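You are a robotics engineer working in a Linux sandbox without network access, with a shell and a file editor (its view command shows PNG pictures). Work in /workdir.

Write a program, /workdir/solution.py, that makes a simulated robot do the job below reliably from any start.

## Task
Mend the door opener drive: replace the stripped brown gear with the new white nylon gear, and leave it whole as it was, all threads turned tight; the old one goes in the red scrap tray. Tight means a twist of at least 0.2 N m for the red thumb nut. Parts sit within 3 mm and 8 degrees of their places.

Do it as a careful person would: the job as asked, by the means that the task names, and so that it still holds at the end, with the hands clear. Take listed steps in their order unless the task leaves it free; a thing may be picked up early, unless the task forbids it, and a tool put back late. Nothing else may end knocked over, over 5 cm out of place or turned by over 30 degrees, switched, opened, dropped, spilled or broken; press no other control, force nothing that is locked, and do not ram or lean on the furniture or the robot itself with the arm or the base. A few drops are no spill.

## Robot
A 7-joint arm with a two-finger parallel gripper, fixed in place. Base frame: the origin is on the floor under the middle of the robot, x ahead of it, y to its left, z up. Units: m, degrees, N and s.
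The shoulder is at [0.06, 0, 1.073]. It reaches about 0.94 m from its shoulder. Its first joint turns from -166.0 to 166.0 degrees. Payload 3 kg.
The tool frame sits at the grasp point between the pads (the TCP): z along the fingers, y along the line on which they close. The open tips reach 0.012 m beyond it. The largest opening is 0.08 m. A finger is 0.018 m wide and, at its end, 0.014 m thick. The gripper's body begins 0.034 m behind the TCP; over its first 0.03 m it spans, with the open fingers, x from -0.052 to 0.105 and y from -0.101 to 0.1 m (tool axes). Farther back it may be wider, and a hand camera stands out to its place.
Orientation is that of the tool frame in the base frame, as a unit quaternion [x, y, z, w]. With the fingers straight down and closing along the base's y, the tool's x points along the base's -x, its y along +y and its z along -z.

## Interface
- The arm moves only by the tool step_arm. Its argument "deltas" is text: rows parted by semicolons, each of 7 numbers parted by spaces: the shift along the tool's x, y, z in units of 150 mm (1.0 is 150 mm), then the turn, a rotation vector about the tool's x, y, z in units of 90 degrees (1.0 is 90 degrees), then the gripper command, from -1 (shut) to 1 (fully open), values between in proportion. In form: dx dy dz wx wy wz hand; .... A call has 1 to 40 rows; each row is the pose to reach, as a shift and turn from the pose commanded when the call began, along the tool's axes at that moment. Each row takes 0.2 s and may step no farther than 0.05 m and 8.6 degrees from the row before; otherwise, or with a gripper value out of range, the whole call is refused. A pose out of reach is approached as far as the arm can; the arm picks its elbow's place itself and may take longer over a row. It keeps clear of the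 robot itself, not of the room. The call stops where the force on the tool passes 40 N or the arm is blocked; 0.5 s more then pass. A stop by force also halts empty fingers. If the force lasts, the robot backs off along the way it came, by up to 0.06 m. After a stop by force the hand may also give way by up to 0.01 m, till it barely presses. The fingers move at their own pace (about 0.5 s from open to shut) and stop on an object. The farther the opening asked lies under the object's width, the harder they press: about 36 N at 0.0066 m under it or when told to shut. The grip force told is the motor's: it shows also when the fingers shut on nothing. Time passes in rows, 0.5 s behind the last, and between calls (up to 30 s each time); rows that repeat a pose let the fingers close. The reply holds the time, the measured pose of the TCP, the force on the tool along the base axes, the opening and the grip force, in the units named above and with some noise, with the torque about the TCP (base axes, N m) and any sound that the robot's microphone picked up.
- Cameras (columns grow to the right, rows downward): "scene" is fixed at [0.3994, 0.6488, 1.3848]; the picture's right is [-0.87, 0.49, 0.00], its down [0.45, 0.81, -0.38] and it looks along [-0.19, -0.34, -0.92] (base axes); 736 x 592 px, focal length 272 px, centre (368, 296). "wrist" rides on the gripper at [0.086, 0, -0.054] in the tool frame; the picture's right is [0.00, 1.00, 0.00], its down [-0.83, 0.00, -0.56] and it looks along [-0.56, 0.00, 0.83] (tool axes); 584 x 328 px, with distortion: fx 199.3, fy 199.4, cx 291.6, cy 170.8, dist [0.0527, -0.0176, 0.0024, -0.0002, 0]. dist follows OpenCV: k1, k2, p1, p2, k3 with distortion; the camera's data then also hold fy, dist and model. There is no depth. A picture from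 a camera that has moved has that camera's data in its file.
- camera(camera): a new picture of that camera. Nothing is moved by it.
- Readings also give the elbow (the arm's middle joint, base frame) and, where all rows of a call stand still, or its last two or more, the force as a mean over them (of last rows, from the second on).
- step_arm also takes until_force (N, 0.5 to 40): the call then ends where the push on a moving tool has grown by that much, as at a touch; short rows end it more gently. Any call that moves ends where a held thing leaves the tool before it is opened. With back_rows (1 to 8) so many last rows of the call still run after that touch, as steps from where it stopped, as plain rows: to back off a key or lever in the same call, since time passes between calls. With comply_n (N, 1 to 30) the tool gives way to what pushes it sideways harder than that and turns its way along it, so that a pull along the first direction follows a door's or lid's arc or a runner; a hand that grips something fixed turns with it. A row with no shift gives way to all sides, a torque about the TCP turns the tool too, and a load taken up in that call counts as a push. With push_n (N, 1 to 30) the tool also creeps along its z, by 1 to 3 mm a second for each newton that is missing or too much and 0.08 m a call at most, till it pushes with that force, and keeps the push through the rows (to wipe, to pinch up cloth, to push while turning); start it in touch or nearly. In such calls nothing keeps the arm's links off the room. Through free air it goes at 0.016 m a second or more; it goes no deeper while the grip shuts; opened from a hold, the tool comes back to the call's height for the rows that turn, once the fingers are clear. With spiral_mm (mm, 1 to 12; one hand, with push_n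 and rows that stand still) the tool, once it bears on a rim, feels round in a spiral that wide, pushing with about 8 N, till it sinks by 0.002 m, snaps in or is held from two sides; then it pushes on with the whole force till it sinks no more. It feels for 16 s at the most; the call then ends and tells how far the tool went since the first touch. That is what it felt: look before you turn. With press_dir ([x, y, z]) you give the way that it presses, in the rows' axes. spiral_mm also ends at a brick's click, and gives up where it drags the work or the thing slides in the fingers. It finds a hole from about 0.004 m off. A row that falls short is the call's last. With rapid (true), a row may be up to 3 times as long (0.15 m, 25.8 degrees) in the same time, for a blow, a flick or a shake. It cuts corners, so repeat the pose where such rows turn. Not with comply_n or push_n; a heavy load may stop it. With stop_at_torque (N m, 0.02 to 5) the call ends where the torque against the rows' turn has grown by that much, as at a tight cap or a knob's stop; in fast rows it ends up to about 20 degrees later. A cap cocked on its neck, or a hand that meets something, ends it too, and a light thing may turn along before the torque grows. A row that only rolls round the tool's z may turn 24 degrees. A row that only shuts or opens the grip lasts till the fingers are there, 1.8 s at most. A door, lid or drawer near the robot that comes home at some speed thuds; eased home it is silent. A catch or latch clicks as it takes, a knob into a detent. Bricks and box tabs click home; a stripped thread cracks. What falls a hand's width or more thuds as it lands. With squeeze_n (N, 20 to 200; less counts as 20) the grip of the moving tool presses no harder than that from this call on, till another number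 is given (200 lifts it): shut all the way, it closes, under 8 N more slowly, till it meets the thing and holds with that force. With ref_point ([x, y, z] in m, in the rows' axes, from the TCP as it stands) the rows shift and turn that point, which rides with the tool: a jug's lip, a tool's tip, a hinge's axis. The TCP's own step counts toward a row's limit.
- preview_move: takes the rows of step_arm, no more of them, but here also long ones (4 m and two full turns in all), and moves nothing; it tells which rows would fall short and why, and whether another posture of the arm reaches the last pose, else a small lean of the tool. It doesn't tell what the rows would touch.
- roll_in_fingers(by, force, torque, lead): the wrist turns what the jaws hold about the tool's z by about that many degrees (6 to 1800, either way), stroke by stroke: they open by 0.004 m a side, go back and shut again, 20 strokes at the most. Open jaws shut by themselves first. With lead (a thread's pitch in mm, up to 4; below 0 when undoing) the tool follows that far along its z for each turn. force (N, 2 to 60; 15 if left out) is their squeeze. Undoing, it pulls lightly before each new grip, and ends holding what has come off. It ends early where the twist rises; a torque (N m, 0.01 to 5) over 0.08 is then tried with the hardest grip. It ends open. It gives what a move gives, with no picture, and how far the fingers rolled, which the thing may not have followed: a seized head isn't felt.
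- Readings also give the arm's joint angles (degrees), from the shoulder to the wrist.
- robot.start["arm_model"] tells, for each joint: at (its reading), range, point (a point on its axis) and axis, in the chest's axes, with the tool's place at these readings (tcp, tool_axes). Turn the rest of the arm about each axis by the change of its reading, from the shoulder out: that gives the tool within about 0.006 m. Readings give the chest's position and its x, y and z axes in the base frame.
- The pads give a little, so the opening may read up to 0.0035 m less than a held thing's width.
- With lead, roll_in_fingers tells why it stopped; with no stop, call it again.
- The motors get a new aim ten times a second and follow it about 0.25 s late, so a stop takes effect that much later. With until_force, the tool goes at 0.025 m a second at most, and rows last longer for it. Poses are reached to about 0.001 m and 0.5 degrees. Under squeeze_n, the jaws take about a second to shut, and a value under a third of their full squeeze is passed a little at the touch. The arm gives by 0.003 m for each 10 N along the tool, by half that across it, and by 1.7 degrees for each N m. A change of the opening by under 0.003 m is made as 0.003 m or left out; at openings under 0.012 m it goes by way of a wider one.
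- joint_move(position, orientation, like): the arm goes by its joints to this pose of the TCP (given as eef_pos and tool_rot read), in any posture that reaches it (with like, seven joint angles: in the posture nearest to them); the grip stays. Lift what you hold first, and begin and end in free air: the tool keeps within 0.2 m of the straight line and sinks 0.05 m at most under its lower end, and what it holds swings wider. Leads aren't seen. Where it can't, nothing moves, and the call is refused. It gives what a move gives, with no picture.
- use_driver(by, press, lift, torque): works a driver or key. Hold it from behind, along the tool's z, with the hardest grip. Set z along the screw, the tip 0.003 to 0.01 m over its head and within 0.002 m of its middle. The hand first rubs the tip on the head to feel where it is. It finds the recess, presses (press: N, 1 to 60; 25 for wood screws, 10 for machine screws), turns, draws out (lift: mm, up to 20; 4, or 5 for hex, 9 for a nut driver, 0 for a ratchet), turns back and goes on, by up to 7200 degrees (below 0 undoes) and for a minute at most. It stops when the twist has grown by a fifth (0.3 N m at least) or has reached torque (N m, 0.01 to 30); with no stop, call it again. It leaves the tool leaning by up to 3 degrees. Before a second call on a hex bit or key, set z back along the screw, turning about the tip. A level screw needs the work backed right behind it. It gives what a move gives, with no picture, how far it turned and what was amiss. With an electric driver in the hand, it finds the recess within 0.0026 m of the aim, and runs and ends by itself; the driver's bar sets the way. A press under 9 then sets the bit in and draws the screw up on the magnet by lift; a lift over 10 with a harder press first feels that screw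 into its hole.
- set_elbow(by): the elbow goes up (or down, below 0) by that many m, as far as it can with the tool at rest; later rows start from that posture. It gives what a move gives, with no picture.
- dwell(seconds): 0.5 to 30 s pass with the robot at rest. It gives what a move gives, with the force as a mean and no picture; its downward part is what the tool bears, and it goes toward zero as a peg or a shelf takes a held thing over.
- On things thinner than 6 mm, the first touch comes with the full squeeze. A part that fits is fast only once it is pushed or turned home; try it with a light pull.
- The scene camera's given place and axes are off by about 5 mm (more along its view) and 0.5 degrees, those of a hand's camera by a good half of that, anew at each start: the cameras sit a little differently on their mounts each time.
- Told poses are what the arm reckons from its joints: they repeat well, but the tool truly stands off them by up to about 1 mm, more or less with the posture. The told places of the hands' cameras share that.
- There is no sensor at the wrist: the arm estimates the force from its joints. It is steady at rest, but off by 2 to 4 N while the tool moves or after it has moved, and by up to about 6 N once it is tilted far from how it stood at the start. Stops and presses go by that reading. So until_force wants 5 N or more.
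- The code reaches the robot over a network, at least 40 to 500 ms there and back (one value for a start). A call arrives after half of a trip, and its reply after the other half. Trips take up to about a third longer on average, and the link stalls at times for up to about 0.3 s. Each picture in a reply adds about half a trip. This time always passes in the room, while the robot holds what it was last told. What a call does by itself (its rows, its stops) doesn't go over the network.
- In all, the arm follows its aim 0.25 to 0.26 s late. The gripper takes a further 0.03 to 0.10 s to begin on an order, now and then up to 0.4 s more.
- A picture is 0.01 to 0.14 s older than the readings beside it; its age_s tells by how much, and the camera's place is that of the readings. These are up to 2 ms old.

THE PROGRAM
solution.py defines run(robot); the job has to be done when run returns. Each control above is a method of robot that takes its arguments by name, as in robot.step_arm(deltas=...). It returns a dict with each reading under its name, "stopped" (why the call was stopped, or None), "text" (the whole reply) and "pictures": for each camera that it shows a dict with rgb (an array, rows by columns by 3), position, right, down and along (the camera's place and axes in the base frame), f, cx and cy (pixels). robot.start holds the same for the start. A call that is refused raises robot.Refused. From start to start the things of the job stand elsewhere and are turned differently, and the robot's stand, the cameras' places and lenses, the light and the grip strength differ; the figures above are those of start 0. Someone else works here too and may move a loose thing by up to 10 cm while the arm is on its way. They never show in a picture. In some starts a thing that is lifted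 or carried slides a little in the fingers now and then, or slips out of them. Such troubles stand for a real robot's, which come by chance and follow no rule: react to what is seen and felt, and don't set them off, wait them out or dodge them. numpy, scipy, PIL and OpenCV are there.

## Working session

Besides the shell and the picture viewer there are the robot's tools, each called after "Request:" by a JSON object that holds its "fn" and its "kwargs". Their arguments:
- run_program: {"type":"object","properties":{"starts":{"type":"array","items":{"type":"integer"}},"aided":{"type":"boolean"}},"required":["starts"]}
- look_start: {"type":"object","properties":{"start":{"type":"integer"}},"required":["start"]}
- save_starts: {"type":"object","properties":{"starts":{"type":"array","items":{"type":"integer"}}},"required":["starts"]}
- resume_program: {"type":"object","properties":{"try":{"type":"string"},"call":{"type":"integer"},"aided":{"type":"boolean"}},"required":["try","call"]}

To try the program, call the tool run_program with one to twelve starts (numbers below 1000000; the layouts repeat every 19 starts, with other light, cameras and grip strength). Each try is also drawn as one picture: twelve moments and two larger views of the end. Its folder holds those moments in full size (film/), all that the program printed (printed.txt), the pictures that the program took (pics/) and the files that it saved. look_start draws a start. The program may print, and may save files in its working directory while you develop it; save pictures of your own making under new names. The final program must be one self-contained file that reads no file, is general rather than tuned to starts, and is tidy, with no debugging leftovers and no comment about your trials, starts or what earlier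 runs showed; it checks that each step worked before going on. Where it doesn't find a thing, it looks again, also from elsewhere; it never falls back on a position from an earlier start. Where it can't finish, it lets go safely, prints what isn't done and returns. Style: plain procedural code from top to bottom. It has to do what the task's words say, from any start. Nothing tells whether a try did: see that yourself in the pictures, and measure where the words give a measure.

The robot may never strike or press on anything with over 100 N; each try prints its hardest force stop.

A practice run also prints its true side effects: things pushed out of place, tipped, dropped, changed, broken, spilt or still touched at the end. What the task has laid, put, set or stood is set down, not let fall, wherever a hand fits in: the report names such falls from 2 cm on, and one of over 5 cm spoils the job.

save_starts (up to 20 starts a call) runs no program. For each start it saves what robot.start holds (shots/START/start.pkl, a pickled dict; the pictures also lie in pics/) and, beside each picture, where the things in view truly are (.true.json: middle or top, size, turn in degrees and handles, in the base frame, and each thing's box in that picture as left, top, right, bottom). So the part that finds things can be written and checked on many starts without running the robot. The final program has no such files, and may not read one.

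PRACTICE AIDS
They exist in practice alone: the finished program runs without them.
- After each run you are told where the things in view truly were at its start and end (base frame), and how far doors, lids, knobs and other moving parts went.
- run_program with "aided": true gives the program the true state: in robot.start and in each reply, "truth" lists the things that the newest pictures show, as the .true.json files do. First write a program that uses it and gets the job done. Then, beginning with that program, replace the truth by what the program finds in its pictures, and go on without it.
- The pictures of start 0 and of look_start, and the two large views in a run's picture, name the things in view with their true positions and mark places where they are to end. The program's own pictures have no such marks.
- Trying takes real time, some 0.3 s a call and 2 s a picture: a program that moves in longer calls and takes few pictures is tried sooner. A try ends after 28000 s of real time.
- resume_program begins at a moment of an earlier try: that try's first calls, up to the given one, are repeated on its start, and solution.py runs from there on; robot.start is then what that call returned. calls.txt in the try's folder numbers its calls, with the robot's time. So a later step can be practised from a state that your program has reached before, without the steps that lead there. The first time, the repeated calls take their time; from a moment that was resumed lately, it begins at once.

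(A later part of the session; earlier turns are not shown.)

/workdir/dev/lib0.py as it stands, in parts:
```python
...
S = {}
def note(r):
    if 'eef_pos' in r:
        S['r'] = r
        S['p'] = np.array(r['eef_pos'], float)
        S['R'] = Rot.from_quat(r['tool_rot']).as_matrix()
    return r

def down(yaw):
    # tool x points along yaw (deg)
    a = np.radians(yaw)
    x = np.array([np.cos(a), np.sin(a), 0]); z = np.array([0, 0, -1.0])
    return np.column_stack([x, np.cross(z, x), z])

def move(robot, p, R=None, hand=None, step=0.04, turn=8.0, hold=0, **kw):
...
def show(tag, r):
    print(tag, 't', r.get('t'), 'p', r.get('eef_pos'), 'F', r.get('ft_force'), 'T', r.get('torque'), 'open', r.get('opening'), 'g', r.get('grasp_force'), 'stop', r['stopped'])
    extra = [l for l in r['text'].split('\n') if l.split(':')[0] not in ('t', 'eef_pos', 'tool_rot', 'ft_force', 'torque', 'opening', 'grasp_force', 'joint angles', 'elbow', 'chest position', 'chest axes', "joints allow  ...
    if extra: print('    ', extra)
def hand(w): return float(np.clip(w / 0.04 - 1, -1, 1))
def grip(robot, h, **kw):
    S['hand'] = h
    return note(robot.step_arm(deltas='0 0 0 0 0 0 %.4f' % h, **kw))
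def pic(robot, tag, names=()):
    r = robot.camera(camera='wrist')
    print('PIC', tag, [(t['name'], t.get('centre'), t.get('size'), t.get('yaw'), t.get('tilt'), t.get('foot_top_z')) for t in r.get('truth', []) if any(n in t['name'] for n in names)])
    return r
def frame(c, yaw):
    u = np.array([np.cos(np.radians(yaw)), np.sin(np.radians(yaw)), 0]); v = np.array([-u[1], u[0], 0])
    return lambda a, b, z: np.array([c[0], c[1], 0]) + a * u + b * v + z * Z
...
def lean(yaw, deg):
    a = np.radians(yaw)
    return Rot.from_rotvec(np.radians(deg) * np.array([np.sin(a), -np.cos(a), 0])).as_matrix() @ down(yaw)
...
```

View /workdir/pics/a.png

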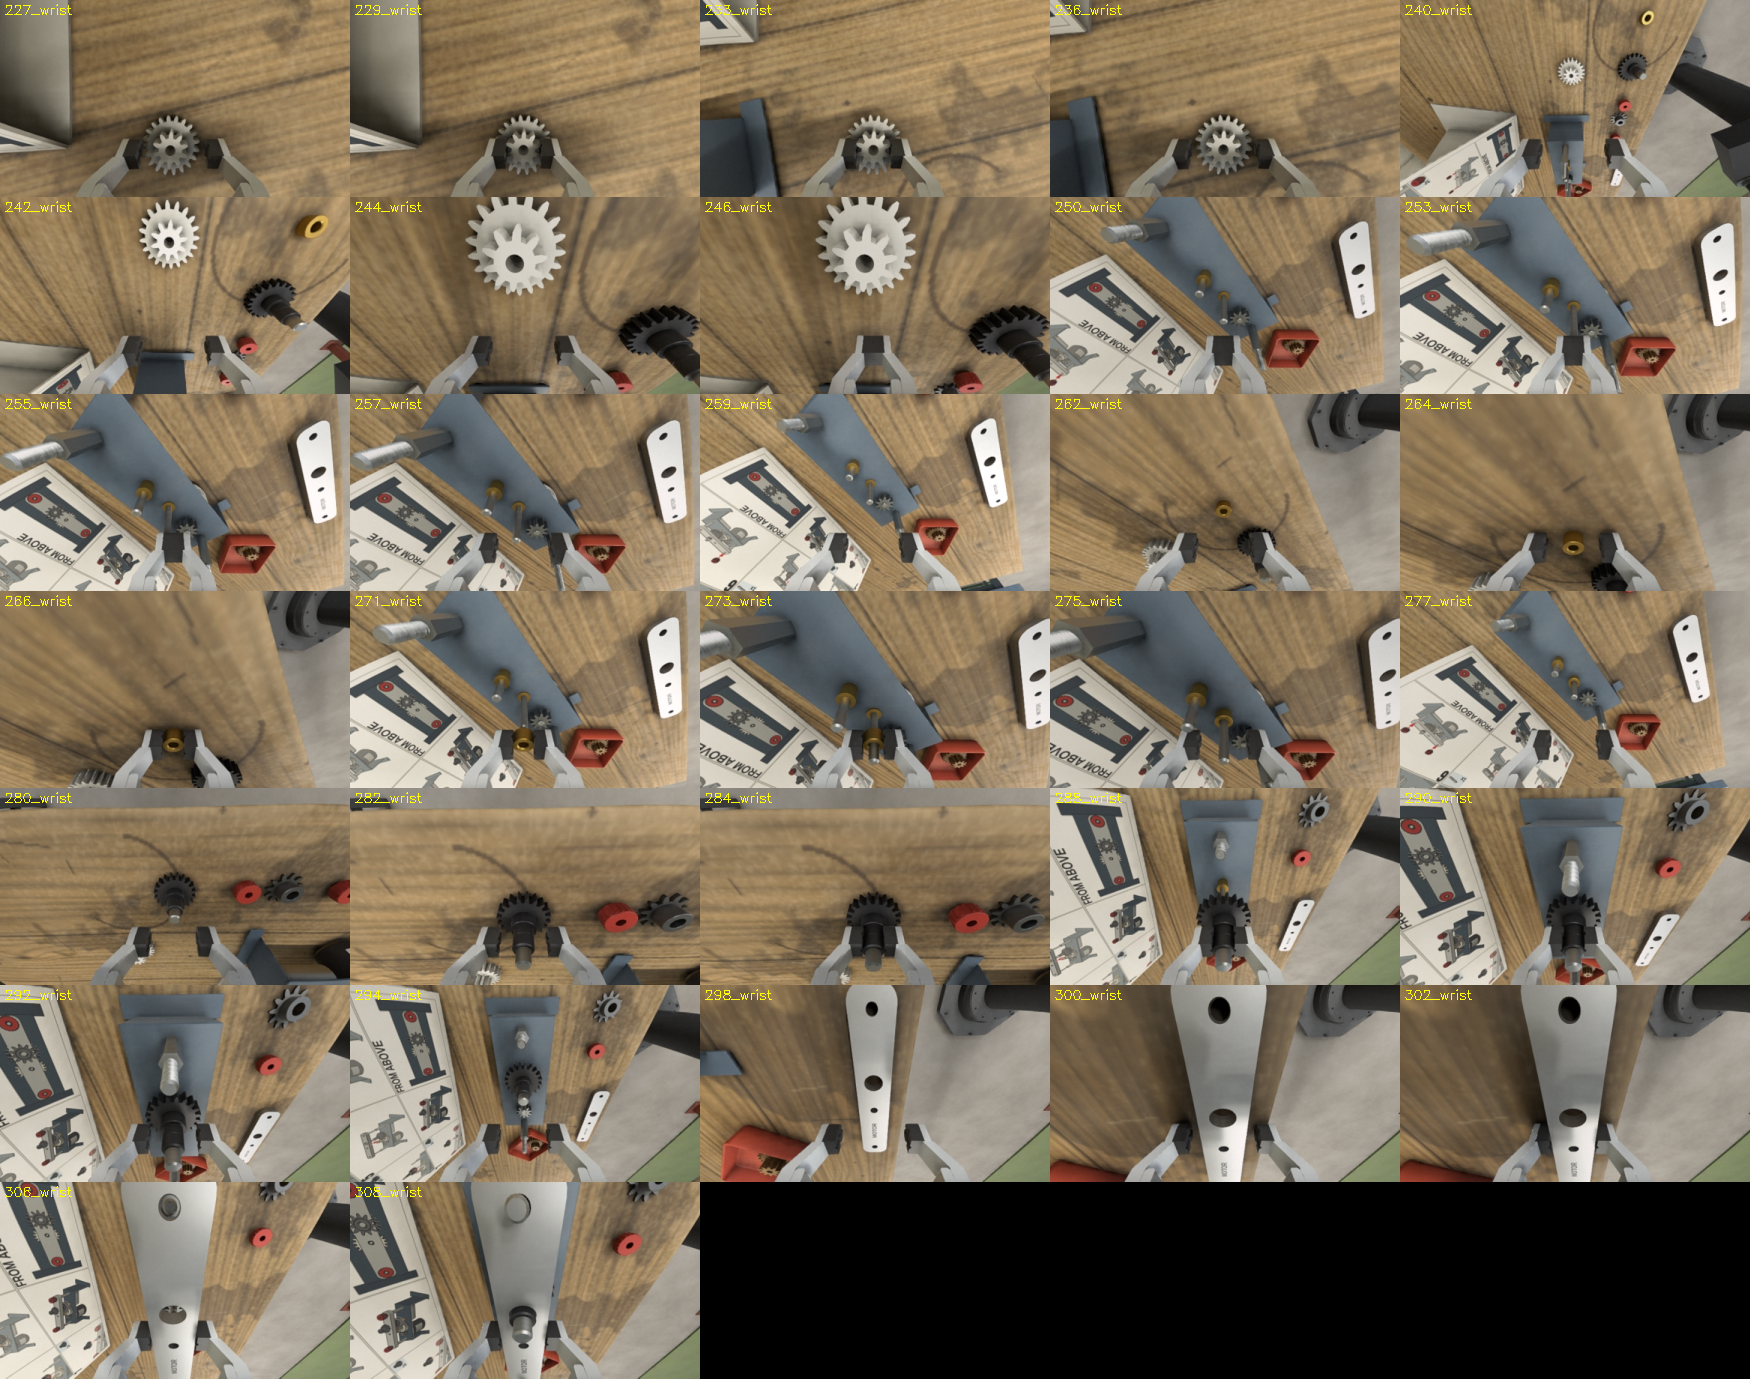

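```bash
cd /workdir
cat dev/lib0.py > solution.py; cat >> solution.py <<'EOF'
def roll(robot, deg, h, pre=(), post=(), **kw):
    n = int(np.ceil(abs(deg) / 23.9))
    rows = ['0 0 0 0 0 0 %.4f' % g for g in pre] + ['0 0 0 0 0 %.4f %.4f' % (deg * (i + 1) / n / 90, h) for i in range(n)] + ['0 0 0 0 0 %.4f %.4f' % (deg / 90, g) for g in post]
    S['hand'] = h
    return note(robot.step_arm(deltas='; '.join(rows), **kw))
def run(robot):
    note(robot.start); S['hand'] = -1
    if 'p' not in S: note(robot.dwell(seconds=0.5))
    yaw = -39.8
    P = frame([0.5137, 0.599], yaw)
    R = down(yaw - 90); R2 = down(yaw); R3 = down(yaw - 36)
    grip(robot, hand(0.05))
    move(robot, P(0, 0, 0.93), R2)
    c = np.array([0.4558, 0.4652, 0])
    move(robot, c + 0.93 * Z, R, hand=hand(0.04))
    move(robot, c + 0.78 * Z, R)
    show('down', move(robot, c + 0.755 * Z, R, until_force=8, hold=2))
    show('grip', grip(robot, -1)); pic(robot, 'gripped', ['nut'])
    move(robot, c + 0.93 * Z)
    move(robot, P(-0.089, 0, 0.91), R)
    print(S['r']['joint angles'])
    show('roll', roll(robot, -180, -1)); print(S['r']['joint angles'])
    move(robot, P(-0.089, 0, 0.897), hold=2); pic(robot, 'over stud', ['nut'])
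    show('on', move(robot, P(-0.089, 0, 0.88), until_force=8, step=0.002)); pic(robot, 'on stud', ['nut'])
    op = hand(0.037)
    for k in range(5):
        show('turn', roll(robot, 285, -1, push_n=5)); print(S['r']['joint angles'], S['r']['tool_rot'])
        if k in (0, 1, 4): pic(robot, 'turned', ['nut'])
        show('back', roll(robot, -285, op, pre=[op], post=[op, -1])); print(S['r']['joint angles'], S['r']['tool_rot'])
    for k in range(2):
        r = note(robot.roll_in_fingers(by=1000, force=30, lead=1.25, torque=0.3)); show('roll', r); print(r['joint angles']); pic(robot, 'rolled', ['nut'])
        if r['stopped']: break
    # measure the twist
    show('grip', grip(robot, -1))
    for k in range(3):
        show('twist', roll(robot, 2, -1, post=[-1, -1])); print(S['r']['tool_rot'])
    pic(robot, 'twisted', ['nut'])
    for k in range(8):
        show('untwist', roll(robot, -2, -1, post=[-1, -1])); print(S['r']['tool_rot'])
    pic(robot, 'untwisted', ['nut'])
EOF
```

```text
(no output)
```

Request:
{"fn": "resume_program", "kwargs": {"try": "runs/009_start0", "call": 272, "aided": true}}

```text
start 0: the program ran to its end; ended at 857 s after 43 calls; force stops 1, the hardest at 44 N; side effects: opener nut0 is still touched; picture: runs/010_start0/film.png
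truly, at the start (base frame, m): white nylon gear middle [0.76, 0.534, 0.754], turned -2.0 degrees; output gear middle [0.534, 0.582, 0.854], turned -40.0 degrees; gear bridge middle [0.514, 0.599, 0.858], turned -40.0 degrees; red thumb nut middle [0.445, 0.656, 0.873], turned -40.0 degrees; red thumb nut middle [0.582, 0.542, 0.873], turned -40.0 degrees; drive sprocket middle [0.534, 0.582, 0.879], turned -40.0 degrees; stripped brown gear middle [0.505, 0.606, 0.826], turned -40.0 degrees; scrap tray top [0.287, 0.767, 0.744], turned -76.0 degrees
truly, at the end (base frame, m): white nylon gear middle [0.75, 0.388, 0.754], turned -8.0 degrees; output gear middle [0.541, 0.61, 0.854], turned -55.0 degrees; gear bridge middle [0.525, 0.631, 0.858], turned -54.0 degrees; thrust collar middle [0.519, 0.64, 0.818], turned -110.0 degrees; red thumb nut middle [0.473, 0.702, 0.878], turned 177.0 degrees; red thumb nut middle [0.547, 0.387, 0.749], turned 143.0 degrees; drive sprocket middle [0.509, 0.421, 0.749], turned -40.0 degrees; stripped brown gear middle [0.283, 0.745, 0.758], turned -94.0 degrees; scrap tray top [0.287, 0.767, 0.744], turned -76.0 degrees; motor pinion middle [0.496, 0.67, 0.819], turned to -0.0 degrees (shut 0.0, open 360.0); door opener drive middle [0.525, 0.63, 0.809], turned -54.0 degrees; red scrap tray middle [0.287, 0.767, 0.755], turned -76.0 degrees; leaflet middle [0.636, 0.836, 0.873], turned -50.0 degrees
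truly, parts that move: motor pinion turns from 0 (shut) to 360 (open) degrees: 0 at the start, 0 to 0 on the way, -0 at the end
6, -0.24] open 0.0 g 28.1 stop None
     ['mean force: [0.15, 1.29, 0.73]', 'stops so far: 1, the hardest at 44 N']
[0.572, 0.82, 0.007, 0.002]
twist t 843.2 p [0.4397, 0.6565, 0.8494] F [0.6, 0.9, 0.4] T [-0.3, 0.05, -0.25] open 0.0 g 28.1 stop None
     ['mean force: [0.68, 0.94, 0.48]', 'stops so far: 1, the hardest at 44 N']
[0.586, 0.81, 0.007, 0.002]
PIC twisted [('red thumb nut', [0.473, 0.702, 0.878], [0.028, 0.028, 0.018], 177.0, 0, [0.869, 0.887]), ('red thumb nut', [0.547, 0.387, 0.749], [0.028, 0.028, 0.018], 143.0, 0, [0.74, 0.758])]
untwist t 845.3 p [0.4397, 0.6565, 0.8493] F [0.9, 1.5, -0.4] T [-0.32, 0.03, -0.19] open 0.0 g 28.4 stop None
     ['mean force: [0.73, 1.45, -0.48]', 'stops so far: 1, the hardest at 44 N']
[0.573, 0.82, 0.007, 0.002]
untwist t 846.8 p [0.4397, 0.6565, 0.8493] F [-0.1, 1.3, -0.6] T [-0.34, -0.13, -0.12] open 0.0 g 28.2 stop None
     ['mean force: [-0.23, 1.37, -0.46]', 'stops so far: 1, the hardest at 44 N']
[0.557, 0.83, 0.007, 0.002]
untwist t 848.3 p [0.44, 0.6563, 0.8493] F [0.6, 1.5, 0.4] T [-0.37, -0.02, -0.12] open 0.0 g 28.3 stop None
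     ['mean force: [0.34, 1.45, 0.3]', 'stops so far: 1, the hardest at 44 N']
[0.543, 0.84, 0.007, 0.002]
untwist t 849.8 p [0.4404, 0.6558, 0.8497] F [1.2, 2.0, 1.6] T [-0.34, -0.02, -0.12] open 0.0 g 28.3 stop None
     ['mean force: [1.61, -0.02, 1.91]', 'stops so far: 1, the hardest at 44 N']
[0.535, 0.845, 0.011, 0.004]
untwist t 851.3 p [0.4404, 0.6558, 0.8498] F [3.0, 1.0, 1.8] T [-0.3, 0.02, -0.2] open 0.0 g 27.6 stop None
     ['mean force: [2.7, 1.05, 1.95]', 'stops so far: 1, the hardest at 44 N']
[0.535, 0.845, 0.011, 0.004]
untwist t 852.9 p [0.4403, 0.6558, 0.8498] F [2.6, 1.1, 2.1] T [-0.31, -0.03, -0.2] open 0.0 g 28.0 stop None
     ['mean force: [2.95, 1.01, 2.08]', 'stops so far: 1, the hardest at 44 N']
[0.535, 0.845, 0.011, 0.004]
untwist t 854.4 p [0.4403, 0.6558, 0.8498] F [3.1, 0.9, 1.9] T [-0.31, 0.04, -0.2] open 0.0 g 27.9 stop None
     ['mean force: [2.95, 1.01, 2.0]', 'stops so far: 1, the hardest at 44 N']
[0.535, 0.845, 0.011, 0.004]
untwist t 855.9 p [0.4403, 0.6558, 0.8498] F [2.9, 1.2, 2.2] T [-0.33, 0.02, -0.21] open 0.0 g 27.9 stop None
     ['mean force: [2.91, 1.04, 2.06]', 'stops so far: 1, the hardest at 44 N']
[0.535, 0.845, 0.011, 0.004]
PIC untwisted [('red thumb nut', [0.473, 0.702, 0.878], [0.028, 0.028, 0.018], 177.0, 0, [0.869, 0.887]), ('red thumb nut', [0.547, 0.387, 0.749], [0.028, 0.028, 0.018], 143.0, 0, [0.74, 0.758])]
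```

```bash
cd /workdir; d=$(ls -d runs/* | tail -1); cat $d/printed.txt | grep -v "^     \['mean force: [^']*'\]" | grep -v "^     \[\"stopped in row"| cut -c1-300; tail -3 $d/calls.txt | tr '\n' ';'
```

```text
down t 774.9 p [0.4556, 0.4649, 0.7546] F [0.0, 0.4, -0.1] T [-0.07, 0.11, -0.06] open 0.0399 g 0.1 stop None
grip t 776.2 p [0.4556, 0.4649, 0.7546] F [0.0, 0.2, 0.0] T [-0.05, 0.11, -0.06] open 0.0269 g 35.8 stop None
PIC gripped [('red thumb nut', [0.456, 0.464, 0.749], [0.028, 0.028, 0.018], 140.0, 0, [0.74, 0.758]), ('red thumb nut', [0.547, 0.387, 0.749], [0.028, 0.028, 0.018], 143.0, 0, [0.74, 0.758])]
[49.1, 50.2, 16.2, 67.6, -14.2, 63.7, 16.0]
roll t 783.3 p [0.4466, 0.6566, 0.9113] F [0.6, 2.3, -0.4] T [-0.38, 0.05, 0.02] open 0.0269 g 35.8 stop None
[34.3, 57.5, 42.1, 65.8, -37.4, 69.4, -154.5]
PIC over stud [('red thumb nut', [0.446, 0.654, 0.892], [0.028, 0.028, 0.018], -41.0, 1, [0.883, 0.901]), ('red thumb nut', [0.547, 0.387, 0.749], [0.028, 0.028, 0.018], 143.0, 0, [0.74, 0.758])]
on t 787.9 p [0.444, 0.6571, 0.8859] F [-1.3, 2.9, 0.6] T [-0.24, 0.06, -0.13] open 0.0269 g 36.2 stop stopped in row 8: the force on the tool changed by as much as was asked; the commanded pose now lies on the row's line, as far along as the tool got
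PIC on stud [('red thumb nut', [0.445, 0.655, 0.88], [0.028, 0.028, 0.018], -40.0, 0, [0.871, 0.889]), ('red thumb nut', [0.547, 0.387, 0.749], [0.028, 0.028, 0.018], 143.0, 0, [0.74, 0.758])]
turn t 793.1 p [0.445, 0.6564, 0.8849] F [-4.0, 2.6, 4.1] T [-0.35, 0.08, -0.08] open 0.0269 g 36.0 stop None
[62.5, 51.0, -4.5, 68.4, 4.1, 60.5, 112.6] [0.461, 0.887, 0.002, -0.001]
PIC turned [('red thumb nut', [0.445, 0.655, 0.879], [0.028, 0.028, 0.018], 35.0, 0, [0.87, 0.888]), ('red thumb nut', [0.547, 0.387, 0.749], [0.028, 0.028, 0.018], 143.0, 0, [0.74, 0.758])]
back t 798.8 p [0.4443, 0.6568, 0.8823] F [-0.6, 2.8, 0.5] T [-0.15, 0.33, -0.05] open 0.0267 g 36.0 stop None
[35.0, 58.8, 40.1, 67.2, -37.2, 66.0, -154.8] [0.905, 0.425, 0.003, -0.001]
turn t 803.1 p [0.4452, 0.6563, 0.8814] F [-1.0, 0.6, 5.6] T [-0.43, 0.24, -0.09] open 0.0267 g 36.1 stop None
[63.4, 51.2, -5.8, 68.9, 5.2, 59.7, 112.2] [0.461, 0.887, 0.004, 0.0]
PIC turned [('red thumb nut', [0.445, 0.655, 0.878], [0.028, 0.028, 0.018], 110.0, 0, [0.869, 0.887]), ('red thumb nut', [0.547, 0.387, 0.749], [0.028, 0.028, 0.018], 143.0, 0, [0.74, 0.758])]
back t 808.8 p [0.4445, 0.6564, 0.8786] F [-0.5, 4.0, -0.6] T [-0.34, 0.15, 0.04] open 0.0275 g 36.0 stop None
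[35.5, 58.8, 39.2, 67.1, -36.7, 65.7, -154.8] [0.906, 0.423, 0.003, 0.001]
turn t 813.3 p [0.4454, 0.6558, 0.8777] F [-4.5, 0.4, 3.7] T [-0.28, -0.08, -0.08] open 0.0275 g 36.0 stop None
[64.0, 51.5, -6.6, 69.1, 5.8, 59.3, 111.9] [0.461, 0.887, 0.004, 0.002]
back t 817.8 p [0.4464, 0.6531, 0.8738] F [-0.7, -4.8, 0.9] T [-0.27, 0.07, 0.07] open 0.0 g 28.4 stop None
[35.2, 58.8, 38.9, 67.9, -36.5, 64.9, -155.1] [0.905, 0.424, 0.002, 0.0]
turn t 820.0 p [0.4389, 0.6574, 0.875] F [-2.5, -1.3, 2.5] T [-0.27, 0.03, -0.05] open 0.0 g 0.1 stop stopped in row 5: the force on the tool passed its limit at 44 N (the readings are from after the stop); the commanded pose is now the measured one
     ['stops so far: 1, the hardest at 44 N', 'stopped in row 5: the force on the tool passed its limit at 44 N (the readings are from after the stop); the commanded pose is now the measured one']
[42.5, 54.3, 26.8, 69.7, -25.2, 60.8, -78.3] [0.965, -0.261, 0.005, -0.006]
back t 824.9 p [0.4367, 0.6583, 0.8732] F [-5.3, 1.2, -1.6] T [-0.29, 0.14, 0.07] open 0.0362 g 0.0 stop None
     ['out of reach, approached as far as the arm can: row 8 (row 8: joint 7 at its end (1 is at the shoulder); short by 0.0 m and 21.0 degrees)', 'stops so far: 1, the hardest at 44 N']
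[22.0, 81.6, 79.2, 65.4, -78.0, 83.6, -209.3] [0.536, 0.844, 0.003, 0.001]
turn t 829.2 p [0.4395, 0.6584, 0.8491] F [-0.2, 2.8, -0.5] T [-0.42, -0.07, -0.01] open 0.0 g 26.7 stop None
     ['stops so far: 1, the hardest at 44 N']
[32.8, 63.6, 44.8, 67.4, -44.8, 65.1, 69.5] [-0.081, 0.997, 0.001, 0.008]
PIC turned [('red thumb nut', [0.47, 0.698, 0.878], [0.028, 0.028, 0.018], -144.0, 0, [0.869, 0.887]), ('red thumb nut', [0.547, 0.387, 0.749], [0.028, 0.028, 0.018], 143.0, 0, [0.74, 0.758])]
back t 834.5 p [0.4413, 0.6565, 0.8496] F [0.3, -2.3, 2.7] T [-0.07, -0.04, -0.19] open 0.0 g 27.8 stop None
     ['mean force: [-1.0, -3.76, 4.69]', 'stops so far: 1, the hardest at 44 N']
[21.8, 82.7, 77.2, 65.7, -78.7, 80.9, -208.5] [0.542, 0.84, 0.008, 0.003]
roll t 836.9 p [0.44, 0.6563, 0.8493] F [-0.7, 0.5, -0.9] T [-0.3, -0.05, -0.11] open 0.0 g 28.5 stop the jaws are shut, and hold nothing
     ['mean force: [-0.36, 0.28, -0.46]', 'stops so far: 1, the hardest at 44 N', 'fingers rolled: 0.0', 'strokes: 0', 'stopped: the jaws are shut, and hold nothing']
[21.5, 82.6, 77.2, 66.2, -78.5, 80.8, -208.2]
PIC rolled [('red thumb nut', [0.473, 0.702, 0.878], [0.028, 0.028, 0.018], 177.0, 0, [0.869, 0.887]), ('red thumb nut', [0.547, 0.387, 0.749], [0.028, 0.028, 0.018], 143.0, 0, [0.74, 0.758])]
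grip t 838.6 p [0.44, 0.6563, 0.8494] F [-0.6, 0.6, -0.9] T [-0.3, -0.04, -0.1] open 0.0 g 28.1 stop None
     ['mean force: [-0.68, 0.48, -0.92]', 'stops so far: 1, the hardest at 44 N']
twist t 840.1 p [0.4398, 0.6565, 0.8495] F [0.7, 0.8, -0.4] T [-0.25, 0.08, -0.14] open 0.0 g 28.0 stop None
     ['mean force: [0.74, 0.9, -0.18]', 'stops so far: 1, the hardest at 44 N']
[0.556, 0.831, 0.007, 0.002]
twist t 841.6 p [0.4398, 0.6565, 0.8494] F [0.2, 1.1, 0.8] T [-0.28, 0.06, -0.24] open 0.0 g 28.1 stop None
     ['mean force: [0.15, 1.29, 0.73]', 'stops so far: 1, the hardest at 44 N']
[0.572, 0.82, 0.007, 0.002]
twist t 843.2 p [0.4397, 0.6565, 0.8494] F [0.6, 0.9, 0.4] T [-0.3, 0.05, -0.25] open 0.0 g 28.1 stop None
     ['mean force: [0.68, 0.94, 0.48]', 'stops so far: 1, the hardest at 44 N']
[0.586, 0.81, 0.007, 0.002]
PIC twisted [('red thumb nut', [0.473, 0.702, 0.878], [0.028, 0.028, 0.018], 177.0, 0, [0.869, 0.887]), ('red thumb nut', [0.547, 0.387, 0.749], [0.028, 0.028, 0.018], 143.0, 0, [0.74, 0.758])]
untwist t 845.3 p [0.4397, 0.6565, 0.8493] F [0.9, 1.5, -0.4] T [-0.32, 0.03, -0.19] open 0.0 g 28.4 stop None
     ['mean force: [0.73, 1.45, -0.48]', 'stops so far: 1, the hardest at 44 N']
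[0.573, 0.82, 0.007, 0.002]
untwist t 846.8 p [0.4397, 0.6565, 0.8493] F [-0.1, 1.3, -0.6] T [-0.34, -0.13, -0.12] open 0.0 g 28.2 stop None
     ['mean force: [-0.23, 1.37, -0.46]', 'stops so far: 1, the hardest at 44 N']
[0.557, 0.83, 0.007, 0.002]
untwist t 848.3 p [0.44, 0.6563, 0.8493] F [0.6, 1.5, 0.4] T [-0.37, -0.02, -0.12] open 0.0 g 28.3 stop None
     ['mean force: [0.34, 1.45, 0.3]', 'stops so far: 1, the hardest at 44 N']
[0.543, 0.84, 0.007, 0.002]
untwist t 849.8 p [0.4404, 0.6558, 0.8497] F [1.2, 2.0, 1.6] T [-0.34, -0.02, -0.12] open 0.0 g 28.3 stop None
     ['mean force: [1.61, -0.02, 1.91]', 'stops so far: 1, the hardest at 44 N']
[0.535, 0.845, 0.011, 0.004]
untwist t 851.3 p [0.4404, 0.6558, 0.8498] F [3.0, 1.0, 1.8] T [-0.3, 0.02, -0.2] open 0.0 g 27.6 stop None
     ['mean force: [2.7, 1.05, 1.95]', 'stops so far: 1, the hardest at 44 N']
[0.535, 0.845, 0.011, 0.004]
untwist t 852.9 p [0.4403, 0.6558, 0.8498] F [2.6, 1.1, 2.1] T [-0.31, -0.03, -0.2] open 0.0 g 28.0 stop None
     ['mean force: [2.95, 1.01, 2.08]', 'stops so far: 1, the hardest at 44 N']
[0.535, 0.845, 0.011, 0.004]
untwist t 854.4 p [0.4403, 0.6558, 0.8498] F [3.1, 0.9, 1.9] T [-0.31, 0.04, -0.2] open 0.0 g 27.9 stop None
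     ['mean force: [2.95, 1.01, 2.0]', 'stops so far: 1, the hardest at 44 N']
[0.535, 0.845, 0.011, 0.004]
untwist t 855.9 p [0.4403, 0.6558, 0.8498] F [2.9, 1.2, 2.2] T [-0.33, 0.02, -0.21] open 0.0 g 27.9 stop None
     ['mean force: [2.91, 1.04, 2.06]', 'stops so far: 1, the hardest at 44 N']
[0.535, 0.845, 0.011, 0.004]
PIC untwisted [('red thumb nut', [0.473, 0.702, 0.878], [0.028, 0.028, 0.018], 177.0, 0, [0.869, 0.887]), ('red thumb nut', [0.547, 0.387, 0.749], [0.028, 0.028, 0.018], 143.0, 0, [0.74, 0.758])]
313 854.4 s step_arm;314 855.9 s step_arm;315 856.2 s camera;
```

```bash
cd /workdir
cat dev/lib0.py > solution.py; cat >> solution.py <<'EOF'
def run(robot):
    note(robot.start); S['hand'] = 1
    T = {t['name']: t for t in robot.start['truth']}
    c = T['gear bridge']['centre']; yaw = T['gear bridge']['yaw']
    P = frame(c, yaw)
    R = down(yaw - 90); R2 = down(yaw)
    log = []
    def snap(tag):
        r = robot.camera(camera='wrist')
        log.append(dict(tag=tag, pic=r['pictures']['wrist'], truth=r['truth'], state={k: v for k, v in S['r'].items() if k not in ('pictures', 'truth')}))
        print(tag, S['r']['joint angles'])
    p = S['p']; az = np.degrees(np.arctan2(p[1], p[0] - 0.06))
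    move(robot, [0.06 + 0.45 * np.cos(np.radians(az)), 0.45 * np.sin(np.radians(az)), 1.12], down(az + 180), step=0.049, turn=8.5); snap('A')
    move(robot, P(0, -0.10, 1.12), lean(yaw - 90, 25), step=0.049, turn=8.5); snap('B')
    move(robot, P(0, 0.0, 1.0), R, step=0.049, turn=8.5); snap('C')
    move(robot, P(0, 0.0, 0.925), R); snap('D')
    move(robot, P(0.03, 0.0, 0.925), R2); snap('E')
    move(robot, P(-0.03, 0.0, 0.925), down(yaw - 160)); snap('F')
    w = np.array(T['white nylon gear']['centre']) * [1, 1, 0]
    rr = w - [0.06, 0, 0]; r = np.linalg.norm(rr)
    if r > 0.76: w = w - rr / r * (r - 0.76)
    move(robot, w + 0.95 * Z, R)
    move(robot, w + 0.90 * Z, R); snap('G')
    pickle.dump(log, open('log.pkl', 'wb'))
EOF
```

```text
(no output)
```

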